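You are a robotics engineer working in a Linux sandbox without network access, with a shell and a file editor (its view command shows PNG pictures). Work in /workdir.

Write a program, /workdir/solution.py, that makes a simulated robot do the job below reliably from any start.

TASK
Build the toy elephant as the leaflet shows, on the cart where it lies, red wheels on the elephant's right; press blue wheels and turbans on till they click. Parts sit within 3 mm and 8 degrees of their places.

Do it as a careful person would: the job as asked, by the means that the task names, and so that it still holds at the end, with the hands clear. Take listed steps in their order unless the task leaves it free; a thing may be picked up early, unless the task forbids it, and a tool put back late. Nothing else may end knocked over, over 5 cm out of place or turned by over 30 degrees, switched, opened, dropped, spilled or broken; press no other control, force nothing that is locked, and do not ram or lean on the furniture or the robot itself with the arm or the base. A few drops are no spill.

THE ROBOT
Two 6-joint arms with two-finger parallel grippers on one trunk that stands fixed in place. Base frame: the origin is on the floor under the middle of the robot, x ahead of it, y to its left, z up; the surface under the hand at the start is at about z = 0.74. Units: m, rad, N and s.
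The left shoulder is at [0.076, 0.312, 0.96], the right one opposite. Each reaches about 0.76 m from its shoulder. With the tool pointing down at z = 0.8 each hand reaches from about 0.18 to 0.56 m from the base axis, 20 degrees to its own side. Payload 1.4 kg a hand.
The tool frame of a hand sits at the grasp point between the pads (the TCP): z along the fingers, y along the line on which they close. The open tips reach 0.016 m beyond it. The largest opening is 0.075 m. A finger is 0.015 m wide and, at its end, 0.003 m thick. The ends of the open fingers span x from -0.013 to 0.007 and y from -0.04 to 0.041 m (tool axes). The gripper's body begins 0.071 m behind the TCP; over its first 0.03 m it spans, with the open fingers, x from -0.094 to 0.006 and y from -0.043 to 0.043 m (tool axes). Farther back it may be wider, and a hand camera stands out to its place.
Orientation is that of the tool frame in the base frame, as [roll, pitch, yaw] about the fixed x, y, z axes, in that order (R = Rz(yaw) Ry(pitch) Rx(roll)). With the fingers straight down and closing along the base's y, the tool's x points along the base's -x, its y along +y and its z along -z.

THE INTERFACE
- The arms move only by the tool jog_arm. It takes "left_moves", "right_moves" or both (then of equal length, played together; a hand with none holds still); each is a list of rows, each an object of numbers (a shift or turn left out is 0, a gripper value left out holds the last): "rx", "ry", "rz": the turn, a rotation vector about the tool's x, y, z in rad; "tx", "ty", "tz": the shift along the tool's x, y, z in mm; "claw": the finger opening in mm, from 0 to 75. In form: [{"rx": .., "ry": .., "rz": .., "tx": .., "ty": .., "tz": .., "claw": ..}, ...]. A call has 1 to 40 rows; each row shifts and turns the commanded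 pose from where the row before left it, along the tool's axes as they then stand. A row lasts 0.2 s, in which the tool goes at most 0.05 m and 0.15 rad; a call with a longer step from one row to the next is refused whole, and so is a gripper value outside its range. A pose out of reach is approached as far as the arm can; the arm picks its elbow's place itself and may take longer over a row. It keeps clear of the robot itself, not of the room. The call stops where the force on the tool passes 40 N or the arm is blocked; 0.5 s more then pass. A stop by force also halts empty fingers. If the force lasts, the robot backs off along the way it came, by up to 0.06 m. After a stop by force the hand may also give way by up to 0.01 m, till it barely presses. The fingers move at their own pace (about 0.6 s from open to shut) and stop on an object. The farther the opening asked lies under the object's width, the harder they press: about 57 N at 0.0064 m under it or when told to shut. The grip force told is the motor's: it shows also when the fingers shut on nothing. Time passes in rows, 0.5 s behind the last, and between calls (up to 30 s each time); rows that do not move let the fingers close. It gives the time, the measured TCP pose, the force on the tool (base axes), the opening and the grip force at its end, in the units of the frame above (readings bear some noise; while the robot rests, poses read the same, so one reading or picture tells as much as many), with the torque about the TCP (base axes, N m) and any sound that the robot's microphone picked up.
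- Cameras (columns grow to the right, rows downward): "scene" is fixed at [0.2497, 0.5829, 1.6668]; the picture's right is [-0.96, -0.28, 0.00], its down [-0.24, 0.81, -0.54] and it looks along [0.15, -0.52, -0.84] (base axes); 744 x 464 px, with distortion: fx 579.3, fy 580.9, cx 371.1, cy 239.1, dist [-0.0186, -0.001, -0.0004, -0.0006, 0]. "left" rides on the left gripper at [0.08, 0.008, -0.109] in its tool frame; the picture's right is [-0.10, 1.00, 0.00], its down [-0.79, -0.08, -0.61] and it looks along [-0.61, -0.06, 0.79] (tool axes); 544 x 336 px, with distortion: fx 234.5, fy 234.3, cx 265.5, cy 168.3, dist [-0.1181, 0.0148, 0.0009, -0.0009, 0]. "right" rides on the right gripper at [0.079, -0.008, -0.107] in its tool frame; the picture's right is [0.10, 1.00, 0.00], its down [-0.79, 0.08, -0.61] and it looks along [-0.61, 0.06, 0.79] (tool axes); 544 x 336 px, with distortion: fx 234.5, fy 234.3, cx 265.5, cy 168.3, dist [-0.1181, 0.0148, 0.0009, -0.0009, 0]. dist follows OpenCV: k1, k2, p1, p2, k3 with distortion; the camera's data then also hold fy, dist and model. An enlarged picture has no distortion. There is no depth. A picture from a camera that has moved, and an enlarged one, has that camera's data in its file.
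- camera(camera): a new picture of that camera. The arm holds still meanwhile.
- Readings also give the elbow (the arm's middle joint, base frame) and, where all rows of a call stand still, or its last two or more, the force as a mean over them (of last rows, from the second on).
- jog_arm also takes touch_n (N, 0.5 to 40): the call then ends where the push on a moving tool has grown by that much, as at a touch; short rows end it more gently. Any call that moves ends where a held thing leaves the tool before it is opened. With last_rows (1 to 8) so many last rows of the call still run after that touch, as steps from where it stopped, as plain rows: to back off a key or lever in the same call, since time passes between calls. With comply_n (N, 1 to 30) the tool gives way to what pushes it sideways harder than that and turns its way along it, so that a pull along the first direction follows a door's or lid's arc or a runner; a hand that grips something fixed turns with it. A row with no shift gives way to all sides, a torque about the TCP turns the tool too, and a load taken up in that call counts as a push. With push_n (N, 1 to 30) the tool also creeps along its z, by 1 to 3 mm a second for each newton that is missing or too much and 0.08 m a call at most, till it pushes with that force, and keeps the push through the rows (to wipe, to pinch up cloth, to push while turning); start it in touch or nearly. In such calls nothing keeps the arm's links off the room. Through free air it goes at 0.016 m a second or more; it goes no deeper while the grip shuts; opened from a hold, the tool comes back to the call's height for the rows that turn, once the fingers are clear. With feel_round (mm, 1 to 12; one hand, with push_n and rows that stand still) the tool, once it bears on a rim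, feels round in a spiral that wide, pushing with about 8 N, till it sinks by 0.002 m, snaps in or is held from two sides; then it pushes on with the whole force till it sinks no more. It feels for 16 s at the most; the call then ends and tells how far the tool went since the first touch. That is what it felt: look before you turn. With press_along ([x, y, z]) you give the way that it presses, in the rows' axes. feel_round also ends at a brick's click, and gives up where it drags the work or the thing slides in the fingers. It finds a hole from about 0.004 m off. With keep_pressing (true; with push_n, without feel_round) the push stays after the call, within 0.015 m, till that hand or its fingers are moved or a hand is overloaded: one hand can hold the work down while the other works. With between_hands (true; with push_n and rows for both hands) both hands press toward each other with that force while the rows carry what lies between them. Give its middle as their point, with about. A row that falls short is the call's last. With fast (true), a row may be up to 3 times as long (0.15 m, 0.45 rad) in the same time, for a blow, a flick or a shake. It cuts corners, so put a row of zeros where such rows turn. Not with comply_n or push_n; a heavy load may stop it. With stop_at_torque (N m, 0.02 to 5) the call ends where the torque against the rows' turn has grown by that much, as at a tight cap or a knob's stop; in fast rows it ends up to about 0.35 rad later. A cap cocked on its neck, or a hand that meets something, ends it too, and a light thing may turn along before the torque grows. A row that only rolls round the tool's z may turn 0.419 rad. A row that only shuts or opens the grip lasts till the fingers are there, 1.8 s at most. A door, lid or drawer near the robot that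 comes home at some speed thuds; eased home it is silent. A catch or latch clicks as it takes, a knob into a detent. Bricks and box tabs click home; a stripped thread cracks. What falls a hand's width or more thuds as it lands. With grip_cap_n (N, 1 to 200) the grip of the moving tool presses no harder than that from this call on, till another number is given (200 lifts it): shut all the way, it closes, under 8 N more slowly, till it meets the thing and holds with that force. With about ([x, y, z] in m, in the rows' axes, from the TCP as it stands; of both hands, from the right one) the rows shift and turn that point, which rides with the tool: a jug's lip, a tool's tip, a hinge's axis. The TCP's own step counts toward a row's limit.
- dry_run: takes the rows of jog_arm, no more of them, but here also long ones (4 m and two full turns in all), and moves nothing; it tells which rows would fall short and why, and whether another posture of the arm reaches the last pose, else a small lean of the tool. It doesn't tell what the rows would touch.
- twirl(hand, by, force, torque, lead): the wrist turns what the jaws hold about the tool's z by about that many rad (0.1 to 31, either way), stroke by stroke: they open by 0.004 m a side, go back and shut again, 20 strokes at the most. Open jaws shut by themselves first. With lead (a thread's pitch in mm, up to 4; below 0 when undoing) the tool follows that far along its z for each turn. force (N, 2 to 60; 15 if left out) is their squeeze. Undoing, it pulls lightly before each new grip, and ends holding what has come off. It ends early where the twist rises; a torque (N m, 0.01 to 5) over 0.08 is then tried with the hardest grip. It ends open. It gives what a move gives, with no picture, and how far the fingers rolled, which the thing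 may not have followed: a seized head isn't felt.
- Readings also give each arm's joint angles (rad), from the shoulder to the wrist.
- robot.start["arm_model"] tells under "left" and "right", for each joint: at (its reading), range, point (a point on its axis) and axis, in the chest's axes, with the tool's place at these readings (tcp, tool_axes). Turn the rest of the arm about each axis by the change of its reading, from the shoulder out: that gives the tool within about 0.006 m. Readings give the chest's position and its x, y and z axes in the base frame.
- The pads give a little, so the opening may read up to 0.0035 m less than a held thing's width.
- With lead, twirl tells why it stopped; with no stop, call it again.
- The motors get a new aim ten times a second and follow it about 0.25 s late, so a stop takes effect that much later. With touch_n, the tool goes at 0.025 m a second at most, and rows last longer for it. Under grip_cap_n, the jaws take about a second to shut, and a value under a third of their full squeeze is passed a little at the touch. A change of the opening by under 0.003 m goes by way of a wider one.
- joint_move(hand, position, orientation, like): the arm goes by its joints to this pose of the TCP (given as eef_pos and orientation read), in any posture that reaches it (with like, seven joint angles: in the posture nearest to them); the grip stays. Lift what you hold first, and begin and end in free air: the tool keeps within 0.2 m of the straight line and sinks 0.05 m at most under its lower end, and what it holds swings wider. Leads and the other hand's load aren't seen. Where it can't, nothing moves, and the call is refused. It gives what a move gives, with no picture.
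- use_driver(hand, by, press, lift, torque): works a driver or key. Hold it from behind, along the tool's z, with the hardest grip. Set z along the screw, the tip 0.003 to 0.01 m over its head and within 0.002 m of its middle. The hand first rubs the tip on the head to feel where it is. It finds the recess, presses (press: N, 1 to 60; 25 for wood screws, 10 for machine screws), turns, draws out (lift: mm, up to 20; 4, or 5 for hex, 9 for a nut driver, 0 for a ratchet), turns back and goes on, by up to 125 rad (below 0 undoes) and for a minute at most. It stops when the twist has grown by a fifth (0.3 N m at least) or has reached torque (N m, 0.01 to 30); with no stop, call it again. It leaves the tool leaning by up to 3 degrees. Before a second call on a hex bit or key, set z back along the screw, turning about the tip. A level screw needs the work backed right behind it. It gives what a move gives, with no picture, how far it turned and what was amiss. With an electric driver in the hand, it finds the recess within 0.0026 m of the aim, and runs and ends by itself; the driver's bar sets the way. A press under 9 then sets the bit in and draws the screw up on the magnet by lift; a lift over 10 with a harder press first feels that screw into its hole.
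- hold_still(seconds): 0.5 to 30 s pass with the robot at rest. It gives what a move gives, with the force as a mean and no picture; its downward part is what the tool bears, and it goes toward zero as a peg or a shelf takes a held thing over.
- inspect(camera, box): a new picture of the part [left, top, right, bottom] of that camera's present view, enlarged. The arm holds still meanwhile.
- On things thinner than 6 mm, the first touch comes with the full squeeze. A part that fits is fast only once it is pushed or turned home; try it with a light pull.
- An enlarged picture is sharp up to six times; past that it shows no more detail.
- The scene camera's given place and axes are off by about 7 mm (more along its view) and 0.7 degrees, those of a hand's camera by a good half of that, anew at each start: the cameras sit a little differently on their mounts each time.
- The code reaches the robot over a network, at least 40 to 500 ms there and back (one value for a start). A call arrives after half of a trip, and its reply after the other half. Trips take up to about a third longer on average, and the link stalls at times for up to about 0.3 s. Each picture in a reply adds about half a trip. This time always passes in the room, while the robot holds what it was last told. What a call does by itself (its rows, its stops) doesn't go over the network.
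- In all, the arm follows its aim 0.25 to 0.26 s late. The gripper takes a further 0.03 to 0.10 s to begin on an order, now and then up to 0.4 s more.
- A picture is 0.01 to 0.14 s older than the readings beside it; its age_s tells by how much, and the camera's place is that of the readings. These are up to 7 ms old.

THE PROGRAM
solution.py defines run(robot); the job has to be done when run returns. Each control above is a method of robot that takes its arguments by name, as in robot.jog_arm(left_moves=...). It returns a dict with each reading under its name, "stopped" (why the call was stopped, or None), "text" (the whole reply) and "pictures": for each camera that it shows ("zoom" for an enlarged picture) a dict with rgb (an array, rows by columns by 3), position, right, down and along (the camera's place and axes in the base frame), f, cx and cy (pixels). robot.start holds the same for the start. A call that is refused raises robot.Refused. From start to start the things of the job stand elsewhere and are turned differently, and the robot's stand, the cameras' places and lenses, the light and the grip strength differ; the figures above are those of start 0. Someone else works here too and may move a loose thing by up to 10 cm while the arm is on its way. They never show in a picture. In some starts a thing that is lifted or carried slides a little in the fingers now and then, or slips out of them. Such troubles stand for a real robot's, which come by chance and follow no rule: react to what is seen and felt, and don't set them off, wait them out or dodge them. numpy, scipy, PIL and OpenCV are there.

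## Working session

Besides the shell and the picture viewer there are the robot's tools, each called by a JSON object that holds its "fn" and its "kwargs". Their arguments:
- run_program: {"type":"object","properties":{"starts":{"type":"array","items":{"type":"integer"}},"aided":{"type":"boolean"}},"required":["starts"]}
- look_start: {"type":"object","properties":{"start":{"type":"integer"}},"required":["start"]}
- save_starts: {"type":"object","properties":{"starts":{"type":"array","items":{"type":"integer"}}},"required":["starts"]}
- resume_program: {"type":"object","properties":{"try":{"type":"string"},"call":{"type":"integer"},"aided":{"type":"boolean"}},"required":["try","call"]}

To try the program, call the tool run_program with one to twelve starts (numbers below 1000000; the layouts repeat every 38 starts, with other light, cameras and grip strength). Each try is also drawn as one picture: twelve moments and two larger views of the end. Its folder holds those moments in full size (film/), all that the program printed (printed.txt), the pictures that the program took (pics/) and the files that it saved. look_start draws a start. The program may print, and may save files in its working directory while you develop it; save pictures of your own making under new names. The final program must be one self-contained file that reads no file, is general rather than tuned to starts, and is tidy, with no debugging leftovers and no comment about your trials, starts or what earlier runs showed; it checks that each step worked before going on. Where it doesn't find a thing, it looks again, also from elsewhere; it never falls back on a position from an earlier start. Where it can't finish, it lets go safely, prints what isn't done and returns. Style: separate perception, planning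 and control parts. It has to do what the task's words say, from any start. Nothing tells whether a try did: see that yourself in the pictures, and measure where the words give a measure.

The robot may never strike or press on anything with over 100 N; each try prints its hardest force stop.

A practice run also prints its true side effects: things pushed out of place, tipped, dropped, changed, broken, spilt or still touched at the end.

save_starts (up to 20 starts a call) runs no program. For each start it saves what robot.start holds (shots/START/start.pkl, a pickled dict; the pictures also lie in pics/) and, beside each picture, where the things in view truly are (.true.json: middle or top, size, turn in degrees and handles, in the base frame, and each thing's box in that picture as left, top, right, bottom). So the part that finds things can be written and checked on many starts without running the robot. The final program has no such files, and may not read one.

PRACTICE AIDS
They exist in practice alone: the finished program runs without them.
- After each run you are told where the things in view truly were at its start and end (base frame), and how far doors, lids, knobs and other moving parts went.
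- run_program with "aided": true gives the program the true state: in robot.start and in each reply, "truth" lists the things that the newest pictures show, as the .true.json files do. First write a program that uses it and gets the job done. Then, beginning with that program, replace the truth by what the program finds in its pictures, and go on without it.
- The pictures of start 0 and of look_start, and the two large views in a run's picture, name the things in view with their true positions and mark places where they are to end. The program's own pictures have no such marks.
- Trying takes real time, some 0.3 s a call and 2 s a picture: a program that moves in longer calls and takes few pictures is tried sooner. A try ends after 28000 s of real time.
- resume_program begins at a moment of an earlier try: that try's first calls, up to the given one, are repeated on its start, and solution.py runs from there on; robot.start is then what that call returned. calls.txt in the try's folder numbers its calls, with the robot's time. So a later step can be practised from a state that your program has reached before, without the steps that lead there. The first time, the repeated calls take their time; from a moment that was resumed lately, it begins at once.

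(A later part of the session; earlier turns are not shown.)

```bash
cd /workdir && cat src/g_*.py
```

```text
# ======================================================================
# Planning: clearance, grips, regrasps, viewpoints and paths
# ======================================================================

JOINT_MARGIN = 0.05
REGRASP_COST, CLEARING_COST = 3.0, 5.0
PAD_POINTS = ((0, 7, 0), (0, 10.5, 0.25), (0, 13, 0.75), (-6, 7, 0.3))


def body_points(body):
    return np.vstack([apply(T, hull.samples) for shape, T in body for hull in shape])


def body_gaps(body, points, reach):
    """Each point's distance from a body of hulls, or `reach` if it is farther."""
    gaps = np.full(len(points), float(reach))
    hulls = [(hull, T) for shape, T in body for hull in shape]
    centres = np.array([T[:3, :3] @ hull.centre + T[:3, 3] for hull, T in hulls])
    limits = (np.array([hull.radius for hull, _ in hulls]) + reach) ** 2 - dot(centres, centres)
    for (hull, T), near in zip(hulls, dot(points, points) - 2 * centres @ points.T < limits[:, None]):
        i = np.flatnonzero(near)
        if len(i):
            gaps[i] = np.minimum(gaps[i], hull.distance((points[i] - T[:3, 3]) @ T[:3, :3]) - hull.padding)
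    return gaps


class Clutter:
    """What a hand has to keep clear of. Loose parts count apart, since they could be moved away.

    `helping` is the stance that the other hand will have meanwhile, if any.
    """

    def __init__(self, world, without=(), helping=None):
        things = [thing for thing in world.things() if thing not in without]
        clouds = [apply(thing.pose, thing.points) for thing in things]
        self.things, self.points = things, np.vstack(clouds)
        self.owners = np.repeat(np.arange(len(things)), [len(cloud) for cloud in clouds])
        self.loose = np.array([world.lies_loose(thing) for thing in things])[self.owners]
        self.to_bench = inv(world.bench.pose)
        self.busy = helping and helping.hand
        self.rival = helping and body_points(helping.hand.body(helping.tool, helping.opening))
        cells, self.cell_of = np.unique(np.round(self.points / 20) @ [1, 1e3, 1e6], return_index=True, return_inverse=True)[1:]
        self.cells = 20 * np.round(self.points[cells] / 20)

    def room(self, body, reach):
        """The body's distance from the table, the leaflet, the neighbours' things and the robot itself."""
        points = body_points(body)
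        local = apply(self.to_bench, points)
        zones = [zone.distance(local).min() for zone in (LEAFLET, *NEIGHBOURS)]
        if self.busy:
            zones.append(body_gaps(body, self.rival, reach + 25).min() - 25)
        paddings = np.concatenate([np.full(len(hull.samples), hull.padding) for shape, _ in body for hull in shape])
        return min(reach, (local[:, 2] - paddings).min(), TRUNK.distance(points).min(), *zones)

    def near(self, body, reach):
        """Indices and distances of the points that may lie within reach of the body."""
        i = np.flatnonzero((body_gaps(body, self.cells, reach + 18) < reach + 18)[self.cell_of])
        return i, body_gaps(body, self.points[i], reach)

    def gap(self, body, reach):
        return self.near(body, reach)[1].min(initial=self.room(body, reach))

    def judge(self, body):
        """The cost of the body's nearness to things, and the loose parts that are in its way."""
        i, gaps = self.near(body, 6)
        blocking = np.unique(self.owners[i[self.loose[i] & (gaps < 2.5)]])
        least = gaps[~np.isin(self.owners[i], blocking)].min(initial=self.room(body, 6))
        return np.inf if least < 0.8 else 2 * (1 - least / 6) ** 2, {self.things[k] for k in blocking}


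class Grip:
    """The tool's pose in a part's frame, with the width that the fingers close on."""

    def __init__(self, T, width, cost=0.0):
        self.T, self.width, self.cost = T, width, cost


@cache
def grips(kind):
    """All ways to hold a kind of part, short of those that follow from its symmetry."""
    found = []
    for point, closing, width, cost in kind.pinches:
        on_axis = kind.round and not np.any(point[:2])
        angles = np.arange(0, 360, 5 if kind is WHEEL else 10) * DEG
        for flip, angle, (x, z, weakness) in product((1,) if on_axis else (1, -1), angles, PAD_POINTS):
            T = pose(point, pointing(flip * closing) @ rz(angle) @ rx(np.pi / 2)) @ pose((-x, 0, -z))
            body = [(shape, T @ pose(side * (width / 2 + 1) * Y)) for side, shape in FINGERS.items()]
            if body_gaps([*body, (PALM, T)], kind.points, 2).min() > 0.5:
                found.append(Grip(T, width, cost + weakness))
    return found


def strain(hand, tools):
    """The cost of holding the tool at each of these poses: near a joint's limit, or leaning."""
    margin = hand.margin(tools)
    lean = np.arccos(np.clip(-tools[..., 2, 2], -1, 1))
    cost = 1.5 * np.clip(1 - margin / 0.3, 0, 1) ** 2 + 0.8 * lean ** 2 + tools[..., 2, 1] ** 2
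    return np.where(margin < JOINT_MARGIN, np.inf, cost)


class Stance:
    """A hand at a part's place. `lead_in` leads from there to where the hand waits with the part, and
    `lead_out` to where it waits without it; the fingers are `opening` apart on the way.
    The hand is `askew` if its fingers have to turn the part as they close."""

    def __init__(self, cost, hand=None, grip=None, tool=None, opening=0, lead_in=None, lead_out=None, blockers=()):
        self.cost, self.hand, self.grip, self.tool, self.opening = cost, hand, grip, tool, opening
        self.lead_in, self.lead_out, self.blockers, self.askew = lead_in, lead_out, blockers, False

    def tools(self):
        return [self.tool, shifted(self.tool, self.lead_in), shifted(self.tool, self.lead_out)]


class Place:
    """A pose at which a part may be taken or left; a site of the toy if `site` is given."""

    def __init__(self, kind, T, clutter, site=None):
        self.kind, self.clutter, self.site, self.stances = kind, clutter, site, {}
        self.T = T if site is None else T @ pose(-site.short * site.way)
        self.lead_in = 25 * Z if site is None else (site.short - site.depth - 12) * T[:3, :3] @ site.way
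        self.variants, self.extras = self.T @ kind.symmetries, np.zeros(len(kind.symmetries))

    def let_yield(self):
        """Also allows the poses into which closing fingers would turn a flat part that lies here."""
        if not self.kind.round:
            racked = self.kind is EARS and self.T[2, 2] > 0.9
            axis, pivot, step = (self.T[:3, 0], 40 * Z, 6) if racked else (Z, self.kind.centre, 11)
            counts = np.arange(-3, 4)
            self.extras = np.repeat(1.5 * np.abs(counts), len(self.variants))
            self.variants = np.vstack([turn(n * step * DEG * axis, apply(self.T, pivot)) @ self.variants for n in counts])
        return self

    def options(self, hand, held):
        """For each of these grips' poses and each variant of the part's pose: the tool's pose and its least cost."""
        tools = self.variants @ held[:, None]
        costs = np.full(tools.shape[:2], np.inf)
        heights = self.clutter.to_bench[2] @ tools
        above = (heights[..., :3] @ HAND_EXTREMES.T).min(-1) + heights[..., 3] > 0.8
        if hand is not self.clutter.busy:
            costs[above] = np.maximum(strain(hand, tools[above]), strain(hand, shifted(tools[above], self.lead_in)))
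        return tools, costs + self.extras

    def stance(self, hand, grip):
        if (hand, grip) in self.stances:
            return self.stances[hand, grip]
        (tools,), (costs,) = self.options(hand, grip.T[None])
        best, fruitless = Stance(np.inf), 0
        for i in np.argsort(costs):
            if costs[i] + 0.15 * (1 + fruitless) >= best.cost:
                break
            stance = self.examine(hand, grip, tools[i], costs[i], best.cost)
            stance.askew = self.extras[i] > 0
            best, fruitless = (stance, 0) if stance.cost < best.cost else (best, fruitless + 1)
        self.stances[hand, grip] = best
        return best

    def examine(self, hand, grip, tool, least, most=np.inf):
        """The best stance with the tool at this pose, if it can cost less than `most`."""
        best = Stance(np.inf)
        if self.clutter.judge(hand.body(tool, grip.width + 5))[0] + least >= most:
            return best
        for spare, narrowness in ((18, 0), (32, 0.1), (10, 0.2), (5, 0.4)):
            opening, cost = min(grip.width + spare, 75), least + narrowness * (1 if self.site else 3)
            if cost >= min(most, best.cost):
                break
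            nearness, blockers = self.clutter.judge(hand.body(tool, opening))
            if cost + nearness + CLEARING_COST * len(blockers) >= min(most, best.cost):
                continue
            upward = unit(Z - tool[:3, 1] * tool[2, 1] - 0.01 * tool[:3, 2])
            for way in (upward, -tool[:3, 2]):
                lead_out = self.way_out(hand, tool, opening, way)
                if lead_out is None:
                    continue
                passed = [self.clutter.judge(hand.body(shifted(tool, share * lead), opening))
                          for lead in (self.lead_in, lead_out) for share in (0.4, 1)]
                crowd = blockers.union(*(others for _, others in passed))
                total = cost + max(nearness, *(c for c, _ in passed)) + CLEARING_COST * len(crowd)
                if total < best.cost:
                    best = Stance(total, hand, grip, tool, opening, self.lead_in, lead_out, crowd)
                if total < cost + nearness + 0.3:
                    break
        return best

    def intruders(self):
        """The loose parts that lie in the way of the part itself as it goes in."""
        poses = [shifted(self.T, share * self.lead_in) for share in evenly(-0.2, 1, 15 / norm(self.lead_in))]
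        return set().union(*(self.clutter.judge([(self.kind.hulls, T)])[1] for T in poses))

    def way_out(self, hand, tool, opening, way):
        """The shift along this way that takes the open hand clear of the part, or None."""
        own = apply(self.T, self.kind.points)
        length = np.clip(((own - apply(tool, 16 * Z)) @ way).max() + 14, 25, 60)
        for _ in range(3):
            if hand.margin(shifted(tool, length * way)) > 0.02:
                clear = all(body_gaps(hand.body(shifted(tool, d * way), opening)[:3], own, 2).min() > 1
                            for d in evenly(0, length, 12))
                return length * way if clear else None
            length -= 4
        return None


class Transfer:
    """The next carry of a part: how to take it, and how and where to leave it."""

    def __init__(self, part, cost, take, leave, place):
        self.part, self.cost, self.take, self.leave, self.place = part, cost, take, leave, place
        self.blockers = [*take.blockers, *leave.blockers]


class Planner:
    def __init__(self, world):
        self.world = world

    def spare_spots(self, part, clutter):
        """Free spots on the table: near the part, near either arm, and where both arms reach."""
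        bench = self.world.bench.pose
        grid = np.array(list(product(*(np.arange(low, high + 1, 15) for low, high in SPARE_AREA.T), [0])), float)
        if not all(self.world.part_at(site) for site in SITES if site.kind is WHEEL):
            grid = grid[(np.abs(grid[:, 0]) > 135 + part.kind.radius) | (np.abs(grid[:, 1] - 20) > 125 + part.kind.radius)]
        spots = apply(bench, grid)
        room = cKDTree(clutter.points[::3, :2]).query(spots[:, :2])[0] - part.kind.radius
        spots, cramped = spots[room > 10], np.clip(45 - room[room > 10], 0, None)
        away = [np.abs(np.linalg.norm(spots[:, :2] - hand.kinematics.base[:2], axis=1) - 340)
                for hand in self.world.hands.values()]
        near = np.linalg.norm(spots - part.centre, axis=1)
        aims = [*away, np.max(away, 0), np.max(away, 0) + 0.5 * near, np.min(away, 0) + near]
        return spots[sorted({int(np.argmin(aim + 4 * cramped)) for aim in aims})] if len(spots) else []

    def spare_places(self, part, clutter, rests):
        return [Place(part.kind, pose(spot, rz(yaw)) @ rest, clutter)
                for spot in self.spare_spots(part, clutter) for rest, period in rests
                for yaw in np.arange(0, period - 0.01, 30 * DEG)]

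    def next_carry(self, site, backing, shun=()):
        """The next carry toward filling a site: of a part that belongs there, or of one that lies in the way."""
        world = self.world
        spare = [part for part in world.parts if part.kind is site.kind and part.known and part.site is None]
        blockers = [*Place(site.kind, world.goal(site), Clutter(world, spare), site).intruders(),
                    *(backing.blockers if backing else ())]
        options = [] if blockers else [self.transfer(part, site, shun, backing if site.clicks else None) for part in spare]
        for _ in range(4):
            options += [self.clearing(part) for part in blockers]
            best = min(filter(None, options), key=lambda transfer: transfer.cost, default=None)
            if best is None or not best.blockers:
                return best
            options, blockers = [], best.blockers
        return None

    def amend(self, transfer):
        """The stance at a carry's end for the part as it sits in the hand, or None."""
        part, planned, place = transfer.part, transfer.leave, transfer.place
        hand, grip = planned.hand, Grip(inv(part.T), planned.grip.width)
        tool = part.kind.nearest(place.T, planned.tool @ part.T) @ grip.T
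        if norm(gap(tool, planned.tool) * [1, 1, 1, 30, 30, 30]) < 2.5:
            return Stance(planned.cost, hand, grip, tool, planned.opening, planned.lead_in, planned.lead_out)
        stance = place.stance(hand, grip)
        return stance if stance.hand and not stance.blockers else None

    def refuge(self, hand, width):
        """A carry that sets the part in a hand down somewhere free, or None."""
        world, part = self.world, hand.held
        clutter, grip = Clutter(world, [part]), Grip(inv(part.T), width)
        places = self.racks(part, clutter) + self.spare_places(part, clutter, part.kind.rests)
        rated = [(place.options(hand, grip.T[None])[1].min() + (place.T[2, :3] @ part.kind.rests[0][0][2, :3] < 0.9), place)
                 for place in places]
        for cost, place in sorted(rated, key=lambda item: item[0])[:40]:
            stance = place.stance(hand, grip)
            if stance.cost < cost + 2.5:
                return Transfer(part, stance.cost, stance, stance, place)
        return None

    def racks(self, part, clutter):
        return [Place(part.kind, self.world.bench.pose @ T, clutter) for T in self.world.free_racks(part.kind)]

    def transfer(self, part, site, shun=(), helping=None):
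        """The first carry of the cheapest way to bring a part to a site, or None."""
        world, kind, clutter = self.world, part.kind, Clutter(self.world, [part])
        ends = [Place(kind, part.pose, clutter).let_yield(), Place(kind, world.goal(site), Clutter(world, [part], helping), site)]
        racks, best = self.racks(part, clutter), self.cheapest(part, ends, shun)
        for rests, bearable in ((kind.rests[:1], 1.5 + REGRASP_COST), (kind.rests, 30)):
            if best is None or best.cost - CLEARING_COST * len(best.blockers) > bearable:
                best = self.cheapest(part, ends + racks + self.spare_places(part, clutter, rests), shun) or best
        return best

    def clearing(self, part):
        """A carry that takes a part out of the way, or None."""
        clutter = Clutter(self.world, [part])
        spares = [place for place in self.spare_places(part, clutter, part.kind.rests)
                  if norm(apply(place.T, part.kind.centre) - part.centre) > 60
                  and place.T[2, :3] @ part.pose[2, :3] > 0.9]
        here = Place(part.kind, part.pose, clutter).let_yield()
        return self.cheapest(part, [here, *spares], (), len(spares)) if spares else None

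    def cheapest(self, part, places, shun, goals=1):
        """A lazy shortest path of carries from the first place to one of the next `goals` places."""
        hands, ways = list(self.world.hands.values()), grips(part.kind)
        holds = list(product(hands, ways))
        held = np.array([grip.T for grip in ways])
        costs = np.array([np.concatenate([place.options(hand, held)[1].min(1) for hand in hands]) for place in places])
        tolls = np.array([REGRASP_COST + grip.cost + sum(
            hand is stance.hand and norm(gap(grip.T, stance.grip.T) * [1, 1, 1, 30, 30, 30]) < 12 for stance in shun)
            for hand, grip in holds])
        best, slack = None, 0.2
        for _ in range(400):
            chain, total = self.shortest(costs, tolls, goals)
            if chain is None or (best and best.cost + REGRASP_COST < total + slack):
                break
            stances = [places[place].stance(*holds[hold]) for place, hold in chain]
            for stance, link in zip(stances, chain):
                total, costs[link] = total + stance.cost - costs[link], stance.cost
            if total - REGRASP_COST < (best.cost if best else np.inf):
                best = Transfer(part, total - REGRASP_COST, stances[0], stances[1], places[chain[1][0]])
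            slack += 0.02 if best else 0
        return best

    @staticmethod
    def shortest(costs, tolls, goals):
        """The (place, hold) pairs along the cheapest chain of up to four carries, and its cost."""
        reached, chains = np.r_[0, np.full(len(costs) - 1, np.inf)], {0: []}
        fresh = np.array([0])
        for _ in range(4):
            taking = reached[fresh, None] + costs[fresh]
            leaving = taking.min(0) + tolls + costs
            sources, holds, totals = fresh[taking.argmin(0)], leaving.argmin(1), leaving.min(1)
            fresh = np.flatnonzero(totals < reached)
            chains.update({i: chains[sources[holds[i]]] + [(sources[holds[i]], holds[i]), (i, holds[i])] for i in fresh})
            reached = np.minimum(reached, totals)
            if not len(fresh) or reached[1:1 + goals].min() < reached[fresh].min() + REGRASP_COST:
                break
        goal = 1 + int(reached[1:1 + goals].argmin())
        return chains.get(goal), reached[goal]

    def backing(self, site):
        """A stance with the left hand's shut fingertips on the middle of the red wheel of an axle that is home."""
        hand, T, best = self.world.hands["left"], self.world.goal(site), Stance(np.inf)
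        clutter = Clutter(self.world, [self.world.part_at(site)])
        fingers = np.vstack([hull.corners for shape in FINGERS.values() for hull in shape[:1]])
        touches = []
        for slant, roll in product(np.array([32, 40, 48]) * DEG, np.arange(0, 360, 15) * DEG):
            R = ry(np.pi / 2 - slant) @ rz(roll)
            corners = fingers @ R.T
            if fingers[corners[:, 2].argmax(), 2] > 13:
                touches.append(pose(-6.5 * Z - corners[corners[:, 2] > corners[:, 2].max() - 0.3].mean(0), R))
        tools = ((T @ AXLE.symmetries) @ np.array(touches)[:, None]).reshape(-1, 4, 4)
        costs = strain(hand, tools) + 3 * np.abs(tools[:, :3, 0] @ T[:3, 2])
        lead = -(site.short + 12) * T[:3, 2]
        for i in np.argsort(costs)[:150]:
            if costs[i] < best.cost:
                verdicts = [clutter.judge(hand.body(shifted(tools[i], shift), 0)) for shift in (0 * lead, lead)]
                blockers = verdicts[0][1] | verdicts[1][1]
                cost = costs[i] + verdicts[0][0] + verdicts[1][0] + CLEARING_COST * len(blockers)
                if cost < best.cost:
                    best = Stance(cost, hand, Grip(inv(T) @ tools[i], 0), tools[i], 0, lead, lead, blockers)
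        return best if best.hand else None

    def viewpoint(self, hand, point, elevation, distance, across=None, beside=None, skip=0, bulk=18):
        """A tool pose from which the hand's camera sees a point, if possible at right angles to `across`.

        It keeps clear of the other hand's stance `beside`, and passes over the `skip` best directions.
        What lies within `bulk` of the point doesn't count as hiding it.
        """
        world, mount = self.world, inv(hand.camera.T)
        tools, costs = [], []
        for azimuth, raised, farther, roll, nod in product(np.arange(0, 360, 20) * DEG, (0, 15, -15), (0, 60),
                                                           np.arange(0, 360, 45) * DEG, (0, 22, -22)):
            out = rz(azimuth) @ ry(-(elevation + raised) * DEG) @ X
            tools.append(pose(point + (distance + farther) * out, tool_axes(-out, Z + 0.01 * X) @ rz(roll) @ rx(nod * DEG)))
            costs.append(abs(raised) / 30 + farther / 150 + abs(nod) / 100 + (0 if across is None else 3 * (out @ across) ** 2))
        tools = np.array(tools) @ mount
        costs = np.array(costs) + 0.3 * strain(hand, tools)
        clutter, other = Clutter(world, [hand.held]), world.other(hand)
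        rival = np.vstack([body_points(self.laden(other, T, other.opening))
                           for T in (other.pose, *(beside.tools() if beside else ()))])
        screens = [(frame.shape, frame.pose) for frame in (*world.things(), world.leaflet, other, *other.fingers, *other.links)]
        passed = []
        for i in np.argsort(costs)[:np.isfinite(costs).sum()][:300]:
            eye, body = tools[i] @ hand.camera.T, hand.body(tools[i], hand.opening)
            sight = point - eye[:3, 3]
            if any(unit(sight) @ earlier > 0.85 for earlier in passed):
                continue
            if clutter.gap(body, 25) < 25 or body_gaps(body, rival, 60).min() < 60:
                continue
            if Stage(None, eye, screens).depths(unit(sight)[None])[0] > norm(sight) - bulk:
                if len(passed) == skip:
                    return tools[i]
                passed.append(unit(sight))
        return None

    def path(self, hand, goal, opening):
        """Joint angles that lead from where a hand is, clear of everything, to a tool pose; or None."""
        kinematics, other = hand.kinematics, self.world.other(hand)
        clutter = Clutter(self.world, [hand.held], Stance(0, other, None, other.pose, other.opening))
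        ends = [hand.joints(hand.pose), hand.joints(goal)]

        def clearance(q):
            return clutter.gap(self.laden(hand, hand.tool_at(q), opening), 35)

        rooms = [clearance(q) - 1 for q in ends]

        def needed(q):
            return min(20, *(room + 0.25 * max(kinematics.sweep(q, end) - 20, 0) for end, room in zip(ends, rooms)))

        def passable(a, b):
            share, length = 0.0, kinematics.sweep(a, b) + 1e-6
            while share < 1:
                q = a + share * (b - a)
                room = clearance(q)
                if room < needed(q):
                    return False
                share += max(0.8 * room, 5) / length
            return True

        if passable(*ends):
            return [hand.exact_joints(goal)]
        detours = [shifted(hand.tool_at(q), shift) for q in np.linspace(*ends, 3)
                   for shift in product((0, -90), (0, 90, -90), (25, 60, 110, 170, 240))]
        nodes = kinematics.limited(hand.joints(np.array([self.rest_pose(hand), *detours])), JOINT_MARGIN)
        nodes = ends + [q for q in nodes if clearance(q) >= needed(q)]
        lengths, checked = np.array([[kinematics.sweep(a, b) + 10 for b in nodes] for a in nodes]), set()
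        while True:
            onward, route = dijkstra(lengths, indices=1, return_predecessors=True)[1], [0]
            if onward[0] < 0:
                return None
            while route[-1] != 1:
                route.append(onward[route[-1]])
            for i, j in zip(route, route[1:]):
                if (i, j) not in checked and not passable(nodes[i], nodes[j]):
                    lengths[i, j] = lengths[j, i] = np.inf
                    break
                checked.add((i, j))
            else:
                return [nodes[i] for i in route[1:-1]] + [hand.exact_joints(goal)]

    @staticmethod
    def laden(hand, T, opening):
        """The hand's body with what it holds."""
        return hand.body(T, opening) + ([(hand.held.kind.hulls, T @ hand.held.T)] if hand.held else [])

    def nears_other(self, hand, tools, opening, least):
        other = self.world.other(hand)
        rival = body_points(self.laden(other, other.pose, other.opening))
        return any(body_gaps(self.laden(hand, T, opening), rival, least).min() < least for T in tools)

    @staticmethod
    def rest_pose(hand):
        """High and out to the side, clear of the work and of the other arm."""
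        outward = rz(SIDE[hand.name] * 55 * DEG) @ X
        return pose(hand.kinematics.base + 270 * outward + 60 * Z, tool_axes(0.3 * outward - Z, -outward))
```

```bash
cd /workdir && cat src/i_*.py src/j_*.py src/k_*.py
```

```text
# ======================================================================
# Control: getting about, and looking
# ======================================================================

class Mover:
    """Takes a hand along planned paths, and the other one out of its way."""

    def __init__(self, world, planner, drive):
        self.world, self.planner, self.drive = world, planner, drive

    def go(self, hand, T, opening=None):
        opening = hand.opening if opening is None else opening
        for width in (opening, hand.opening):
            path = self.planner.path(hand, T, width)
            if path:
                self.open(hand, width)
                self.drive.run(hand, path)
                self.open(hand, opening)
                return True
        return False

    def open(self, hand, opening):
        if abs(opening - hand.opening) > 1:
            self.drive.grip(hand, opening)

    def park(self, hand):
        rest = self.planner.rest_pose(hand)
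        return norm(gap(rest, hand.pose)[:3]) < 20 or self.go(hand, rest)

    def make_room(self, hand, tools):
        if self.planner.nears_other(hand, tools, 75, 50):
            self.park(self.world.other(hand))

    def travel(self, hand, T, opening=None):
        if not self.go(hand, T, opening) and not (self.park(self.world.other(hand)) and self.go(hand, T, opening)):
            raise Setback("no clear path")


class Lookout:
    """Chooses and takes the pictures."""

    def __init__(self, world, planner, mover):
        self.world, self.planner, self.mover = world, planner, mover

    def close_ups(self, part, point=None, radius=None):
        """Enlarged pictures of a part from the cameras that see it, the best view first."""
        world = self.world
        point, radius = part.centre if point is None else point, radius or part.kind.radius + 18
        cameras = [world.scene, *(hand.camera for hand in world.hands.values())]
        shares = {camera: world.in_sight(camera, part) for camera in cameras}
        cameras.sort(key=lambda camera: -shares[camera] / np.sqrt(norm(camera.pose[:3, 3] - point)))
        return [picture for camera in cameras if shares[camera] > 0.2 and (picture := camera.zoom(point, radius))]

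    def view(self, hand, point, elevation, distance, **wishes):
        """Takes a hand to where its camera sees a point; did it get there?"""
        T = self.planner.viewpoint(hand, point, elevation, distance, **wishes)
        return T is not None and self.mover.go(hand, T)

    def survey(self):
        """Finds the cart, the errors of the cameras and arms, and the parts."""
        world = self.world
        found = world.find_bench(world.scene.first)
        for hand in world.hands.values():
            self.mover.drive.run(hand, [hand.joints(self.planner.rest_pose(hand))])
        if not found and not world.find_bench(world.scene.shoot()):
            raise Setback("the cart isn't to be seen")
        world.observe([world.scene.shoot(), world.scene.zoom(world.cart.centre, 110)])
        self.spot(world.scene.shoot(), usual=True)
        for hand in world.hands.values():
            for aside, distance in ((60, 400), (180, 330)):
                if self.view(hand, world.cart.centre + SIDE[hand.name] * aside * Y, 65, distance):
                    picture = hand.camera.shoot()
                    world.observe([picture])
                    self.spot(picture, usual=True)
            world.find_fingers(hand)
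            self.mover.park(hand)
        self.search()

    def spot(self, picture, usual):
        """Looks in one picture for all the missing parts; are they all found now?"""
        absent = set()
        for part in self.world.parts:
            if not part.known and part.kind not in absent:
                if not self.world.find(part, picture, part.kind.rests[:1 if usual else None]):
                    absent.add(part.kind)
        return not absent

    def check(self, part, strays):
        """Is a part about where it is believed to be? It is looked at from elsewhere if need be."""
        world = self.world
        if world.follow(part, self.close_ups(part), strays):
            return True
        hands = sorted(world.hands.values(), key=lambda hand: norm(hand.kinematics.base - part.centre))
        for skip, hand in product(range(2), hands):
            self.mover.park(world.other(hand))
            if self.view(hand, part.centre, 45, 200 + part.kind.radius, skip=skip, bulk=part.kind.radius):
                if world.follow(part, self.close_ups(part) + [hand.camera.shoot()], strays):
                    return True
        return False

    def recall(self, part):
        """Looks for a missing part in its rack."""
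        for T in self.world.free_racks(part.kind):
            part.put(T, ON_TABLE, self.world.bench)
            part.known = True
            part.known = self.world.follow(part, self.close_ups(part), (SLIGHTLY,))
            if part.known:
                return

    def search(self):
        """Looks for the missing parts from one place after another."""
        world = self.world
        if all(part.known for part in world.parts):
            return
        for hand in world.hands.values():
            self.mover.park(hand)
        for part in world.parts:
            if not part.known:
                self.recall(part)
        if self.spot(world.scene.shoot(), usual=False):
            return
        for hand in world.hands.values():
            for x, y in product((-110, 130), (60, 260)):
                if self.view(hand, apply(world.bench.pose, (x, SIDE[hand.name] * y, 20)), 70, 330):
                    picture = hand.camera.shoot()
                    world.observe([picture])
                    if self.spot(picture, usual=False):
                        return
            self.mover.park(hand)

    def refresh(self):
        """Makes sure that the loose parts still lie where they did, and finds those that don't."""
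        world = self.world
        fit = world.fit([world.scene.shoot()])
        for part in filter(world.lies_loose, world.things()):
            if fit.best_support(part) < SEEN and world.in_sight(world.scene, part) > 0.7:
                part.known = world.follow(part, self.close_ups(part), (ON_TABLE, 25 * ON_TABLE))
        self.search()


# ======================================================================
# Control: taking, fitting and pressing one part
# ======================================================================

IN_GRIP = variances((0.6, 0.25, 0.6), (0.8, 1.5, 0.8))
SLIPPED = variances((4, 0.3, 4), (1, 10, 1))
DISPLACED = variances(3, 5)
SQUEEZE = 7


class Fitter:
    """`engaged` holds the stance of each hand that is close to the work, and `taken` that of the last grip."""

    def __init__(self, world, planner, drive, mover, lookout):
        self.world, self.planner, self.drive, self.mover, self.lookout = world, planner, drive, mover, lookout
        self.engaged, self.taken = {}, None

    def take(self, part, stance):
        """Grips a part and lifts it."""
        world, drive, hand, planned = self.world, self.drive, stance.hand, part.pose

        def tool():
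            return part.kind.nearest(part.pose, planned) @ inv(planned) @ stance.tool

        self.mover.make_room(hand, [stance.tool, shifted(stance.tool, stance.lead_out)])
        self.mover.travel(hand, shifted(stance.tool, stance.lead_out), stance.opening)
        self.engaged[hand] = stance
        for wide in ([hand.camera.shoot()], []):
            part.known = world.follow(part, self.lookout.close_ups(part) + wide, (0.2 * ON_TABLE, 25 * ON_TABLE))
            if not part.known or norm(gap(tool(), stance.tool) * [1, 1, 1, 40, 40, 40]) > 4:
                raise Setback(f"the {part.kind.name} isn't where it was")
            if wide:
                drive.settle(hand, shifted(tool(), stance.lead_out), 1.2, loose=unit(stance.lead_out))
                drive.settle(hand, shifted(tool(), 0.55 * stance.lead_out), 1.2, loose=unit(stance.lead_out))
            drive.settle(hand, tool(), 0.9)
        drive.grip(hand, stance.grip.width - SQUEEZE, 6 if stance.askew else 200)
        self.taken = stance
        if not self.holds(hand, 8 if stance.askew else 2):
            raise Setback(f"the fingers don't close on the {part.kind.name} as they should")
        part.hand_to(hand, IN_GRIP)
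        part.T = inv(stance.grip.T) if stance.askew else self.centred(part, stance.grip)
        hand.held = part
        drive.slide(hand, hand.pose, shifted(hand.pose, stance.lead_in), 3)
        drive.arms[hand].learn(0.3)
        if stance.askew:
            drive.grip(hand, stance.grip.width - SQUEEZE)
        del self.engaged[hand]
        self.check_held(hand)

    @staticmethod
    def centred(part, grip):
        """A part's pose in the hand once the fingers have pushed it to their middle."""
        due = part.kind.nearest(inv(grip.T), part.T)
        return shifted(part.T, (apply(due, part.kind.centre) - apply(part.T, part.kind.centre)) * Y)

    def holds(self, hand, excess=2):
        return -4.5 < hand.opening - self.taken.grip.width < excess

    def check_held(self, hand, point=None, radius=None):
        part = hand.held
        if not self.holds(hand):
            raise Setback(f"the {part.kind.name} has slipped")
        if not self.world.follow(part, self.lookout.close_ups(part, point, radius), (0.1 * IN_GRIP, SLIPPED)):
            raise Setback(f"the {part.kind.name} isn't seen in the hand")

    def bring(self, transfer):
        """Carries the held part to its place's lead-in; the stance there, for the grip as it really is."""
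        hand = transfer.take.hand
        stance = self.planner.amend(transfer)
        if stance is None:
            raise Setback(f"the {transfer.part.kind.name} sits badly in the hand")
        self.mover.make_room(hand, stance.tools())
        self.mover.travel(hand, shifted(stance.tool, stance.lead_in))
        self.engaged[hand] = stance
        self.check_held(hand)
        return stance

    def let_go(self, stance, base, covariance):
        hand = stance.hand
        self.drive.relax(hand)
        hand.held.hand_to(base, covariance)
        hand.held = None
        self.drive.grip(hand, stance.opening)

    def withdraw(self, hand):
        """Draws a hand straight back from the work."""
        stance = self.engaged.pop(hand)
        lead = stance.lead_in if hand.held else stance.lead_out
        left = np.clip(1 - gap(hand.pose, stance.tool)[:3] @ lead / (lead @ lead), 0, 1.2)
        self.drive.slide(hand, hand.pose, shifted(hand.pose, left * lead), 4)
        self.drive.arms[hand].learn(0.3)

    def free_hands(self):
        """Draws both hands back from the work, and sets down what they still hold."""
        self.drive.relax(*self.world.hands.values())
        for hand in self.world.hands.values():
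            if hand.held and not self.holds(hand, np.inf):
                self.world.lose(hand.held)
                hand.held = None
        for hand, stance in list(self.engaged.items()):
            if not hand.held:
                self.mover.open(hand, max(stance.opening, hand.opening + 5))
            self.withdraw(hand)
        for hand in self.world.hands.values():
            if hand.held:
                self.put_back(hand)

    def put_back(self, hand):
        """Sets the held part down somewhere free, or where it was taken if it isn't known how it sits."""
        part, stance = hand.held, self.taken
        seen = self.world.follow(part, self.lookout.close_ups(part), (IN_GRIP, SLIPPED, 6 * SLIPPED))
        transfer = self.planner.refuge(hand, stance.grip.width) if seen and self.holds(hand) else None
        if transfer:
            self.set_down(self.bring(transfer), transfer.place)
            return
        self.mover.travel(hand, shifted(stance.tool, stance.lead_in))
        self.engaged[hand] = stance
        for height in np.arange(20, -1, -5):
            self.drive.slide(hand, hand.pose, shifted(stance.tool, height * Z), 2)
            if gap(hand.pose, stance.tool)[2] > height + 3:
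                break
        self.let_go(stance, self.world.bench, ON_TABLE)
        part.known = False
        self.withdraw(hand)

    def set_down(self, stance, place):
        """Sets the held part on the table, or in its rack."""
        world, drive, hand, part = self.world, self.drive, stance.hand, stance.hand.held
        T = part.kind.nearest(place.T, stance.tool @ part.T)
        tool = T @ inv(part.T)
        drive.settle(hand, shifted(tool, 14 * Z), 1.0, loose=Z)
        drive.slide(hand, shifted(tool, 14 * Z), shifted(tool, -1.5 * Z), 2)
        self.let_go(stance, world.bench, ON_TABLE)
        part.put(inv(world.bench.pose) @ T, ON_TABLE, world.bench)
        self.withdraw(hand)
        part.known = world.follow(part, self.lookout.close_ups(part), (ON_TABLE, 25 * ON_TABLE))

    def insert(self, stance, site, backing=None):
        """Fits the held part to its site and lets go of it."""
        hand, part = stance.hand, stance.hand.held
        insertion = Insertion(self.world, self.drive, stance, site)
        if insertion.way[2] < -0.9:
            mouth = insertion.mouth()
            self.lookout.view(self.world.other(hand), mouth, 33, 220, beside=stance,
                              across=unit((stance.tool @ hand.camera.T)[:3, 3] - mouth))
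        for attempt in range(5):
            self.line_up(insertion)
            if insertion.feed(attempt):
                break
            insertion.back_off()
        else:
            raise Setback(f"the {site.name} doesn't go in")
        if site.clicks:
            insertion.press(backing)
        elif not site.short:
            insertion.lean(3)
        self.let_go(stance, self.world.part_at(site.base), variances(*site.play))
        part.site = site
        self.withdraw(hand)

    def line_up(self, insertion):
        """Brings the part just in front of its site, by what the cameras show."""
        site, hand = insertion.site, insertion.hand
        insertion.settle(site.depth + 9, 1.5)
        for _ in range(4):
            insertion.settle(site.depth + 4, 0.8)
            before = insertion.miss()
            self.world.part_at(site.base).loosen(SLIGHTLY)
            self.check_held(hand, (insertion.mouth() + hand.held.centre) / 2, site.kind.radius + 25)
            if norm(insertion.miss() - before) < 1:
                break
        insertion.settle(site.depth + 2.5, 0.5)

    def back(self, stance, axle):
        """Pushes an axle home with the shut fingertips, and leaves them on its wheel."""
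        world, drive, hand, way = self.world, self.drive, stance.hand, -unit(stance.lead_in)
        self.mover.make_room(hand, stance.tools())
        self.mover.travel(hand, shifted(stance.tool, stance.lead_in), 0)
        self.engaged[hand] = stance
        world.follow(axle, self.lookout.close_ups(axle) + [hand.camera.shoot()], (SLIGHTLY, DISPLACED))
        home = world.goal(axle.site)
        tool = shifted(stance.tool, gap(home, stance.tool @ inv(stance.grip.T))[:3])
        start = shifted(tool, (gap(axle.pose, home)[:3] @ way - 5) * way)
        drive.settle(hand, start, 0.8, loose=way)
        drive.slide(hand, start, shifted(tool, 1.5 * way), 2)
        drive.arms[hand].learn(0.3, way)
        drive.push({hand: (tool, 1.5 * way)})
        axle.put(AXLE.nearest(axle.site.T, axle.T), variances(*axle.site.play), world.cart)


class Insertion:
    """The last stretch of a held part's way into its site. Distances count back from where it is home."""

    def __init__(self, world, drive, stance, site):
        self.world, self.drive, self.stance, self.site = world, drive, stance, site
        self.hand, self.part, self.arm = stance.hand, stance.hand.held, drive.arms[stance.hand]
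        self.way, self.clicks = world.goal(site)[:3, :3] @ site.way, drive.clicks

    def mouth(self):
        return apply(self.world.goal(self.site), self.site.lead - self.site.depth * self.site.way)

    def tool(self, distance):
        goal = self.site.kind.nearest(self.world.goal(self.site), self.stance.tool @ self.part.T)
        return goal @ pose(-distance * self.site.way) @ inv(self.part.T)

    def miss(self):
        return apply(self.part.pose, self.site.lead) - apply(self.world.goal(self.site), self.site.lead)

    def distance(self):
        return -self.miss() @ self.way

    def settle(self, distance, tolerance):
        self.drive.settle(self.hand, self.tool(distance), tolerance, apply(self.part.T, self.site.lead), self.way)

    def feed(self, attempt):
        """Feeds the part in, and stirs it where it sticks; has it got as far as it goes without force?"""
        site, aimed = self.site, self.site.depth + 2.5
        enough = site.short + (3.5 if site.clicks or site.short else 1.5)
        while self.distance() > enough:
            ahead = max(aimed - (5.5 if aimed > site.depth - 5 else 12), site.short - 0.5)
            self.drive.slide(self.hand, self.tool(aimed), self.tool(ahead), 2)
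            aimed, reached = ahead, self.distance()
            if reached > max(enough, aimed + 2):
                self.stir(attempt)
                aimed = self.distance()
                if aimed > max(enough, reached - 1):
                    return False
            elif aimed > site.short + 3:
                self.arm.learn(0.3, self.way)
        return True

    def stir(self, attempt):
        """Leans lightly on the part while leading it round a small spiral."""
        tool, axes = self.tool(self.distance() - 1), pointing(self.way)
        angles = np.arange(1, 25) * np.pi / 4
        radii = (2.5 + 0.7 * attempt) * np.sin(angles / 6)
        targets = [self.hand.exact_joints(shifted(tool, r * axes @ rz(a) @ X)) for a, r in zip(angles, radii)]
        force = (1.5 + 0.5 * attempt) * self.way
        self.drive.play({self.hand: self.arm.rows(targets[:1], force) + self.arm.rows(targets[1:], force)})

    def back_off(self):
        self.drive.slide(self.hand, self.tool(self.distance()), self.tool(self.site.depth + 9), 3)
        self.arm.learn(0.3)

    def lean(self, force, backing=None):
        pushes = {self.hand: (self.tool(self.distance()), force * self.way)}
        if backing:
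            pushes[backing.hand] = (backing.tool, -(force + 1) * self.way)
        self.drive.push(pushes)

    def press(self, backing):
        """Presses harder and harder, against the other hand if that backs the work, till it clicks."""
        if backing:
            backing.tool = backing.hand.pose
        for force in np.arange(4, 17 if backing else 26, 3):
            self.lean(force, backing)
            if self.drive.clicks > self.clicks:
                break
        self.drive.relax(self.hand, *([backing.hand] if backing else []))
        if self.drive.clicks == self.clicks:
            raise Setback(f"the {self.site.name} doesn't click")


# ======================================================================
# The job
# ======================================================================

MOST_SETBACKS, MOST_CARRIES = 8, 14


class Builder:
    """Takes the leaflet's steps in order, and makes sure of each before the next."""

    def __init__(self, robot):
        self.world = World(robot)
        self.planner, self.drive = Planner(self.world), Drive(robot, self.world)
        self.mover = Mover(self.world, self.planner, self.drive)
        self.lookout = Lookout(self.world, self.planner, self.mover)
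        self.fitter = Fitter(self.world, self.planner, self.drive, self.mover, self.lookout)
        self.setbacks, self.carries = Counter(), Counter()
        self.shunned = {site: [] for site in SITES}

    def is_done(self, site):
        part = self.world.part_at(site)
        if part is None:
            return False
        goal = part.kind.nearest(self.world.goal(site), part.pose)
        return norm(part.centre - apply(goal, part.kind.centre)) < 2.3 and norm(gap(part.pose, goal)[3:]) < 6 * DEG

    def undone(self):
        return [site for site in SITES if not self.is_done(site)]

    def build(self):
        """Works till a review finds every part in its place."""
        self.lookout.survey()
        shaken = False
        while True:
            site = next(iter(self.undone()), None)
            try:
                if site and not shaken:
                    self.advance(site)
                    continue
                self.stand_back()
                self.review()
                shaken = False
                if not self.undone():
                    return
            except Setback as setback:
                print(f"Setback at the {site.name if site else 'review'}: {setback}")
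                self.setbacks[site] += 1
                if self.setbacks[site] > MOST_SETBACKS:
                    raise
                if site and not shaken and self.fitter.taken:
                    self.shunned[site].append(self.fitter.taken)
                shaken = True

    def stand_back(self):
        self.fitter.free_hands()
        for hand in self.world.hands.values():
            self.mover.park(hand)

    def review(self):
        """Looks whether the fitted parts still sit where they did."""
        for site in SITES:
            if part := self.world.part_at(site):
                self.inspect(part)

    def inspect(self, part):
        if not self.lookout.check(part, (SLIGHTLY, DISPLACED)):
            self.world.lose(part)

    def advance(self, site):
        """Makes the next carry or push that a site calls for."""
        world, fitter, part = self.world, self.fitter, self.world.part_at(site)
        self.carries[site] += 1
        fitter.taken = None
        if self.carries[site] > MOST_CARRIES:
            raise Setback("it takes too many carries")
        if part and site.kind is not AXLE:
            world.unfit(part)
        self.lookout.refresh()
        backing = self.planner.backing(site.base or site) if site.kind in (AXLE, WHEEL) else None
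        if site.kind in (AXLE, WHEEL) and backing is None:
            raise Setback("the axle is out of reach")
        if not world.part_at(site):
            self.carry(site, backing)
        if part := world.part_at(site):
            if site.kind is AXLE:
                fitter.back(backing, part)
            if backing:
                fitter.withdraw(backing.hand)
            self.inspect(part)
            if not self.is_done(site):
                raise Setback("it doesn't sit in its place")

    def carry(self, site, backing):
        transfer, fitter = self.planner.next_carry(site, backing, self.shunned[site]), self.fitter
        if transfer is None:
            raise Setback("no way to do it was found")
        fitter.take(transfer.part, transfer.take)
        stance = fitter.bring(transfer)
        if transfer.place.site is None:
            fitter.set_down(stance, transfer.place)
        elif site.kind is WHEEL:
            fitter.back(backing, self.world.part_at(site.base))
            fitter.insert(stance, site, backing)
        else:
            fitter.insert(stance, site)


def run(robot):
    builder = Builder(robot)
    try:
        builder.build()
        print("The elephant is built.")
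    except Setback as setback:
        for _ in range(3):
            with suppress(Setback):
                builder.stand_back()
                break
        print(f"Stopped, since {setback}. Not done: {', '.join(site.name for site in builder.undone())}.")
```

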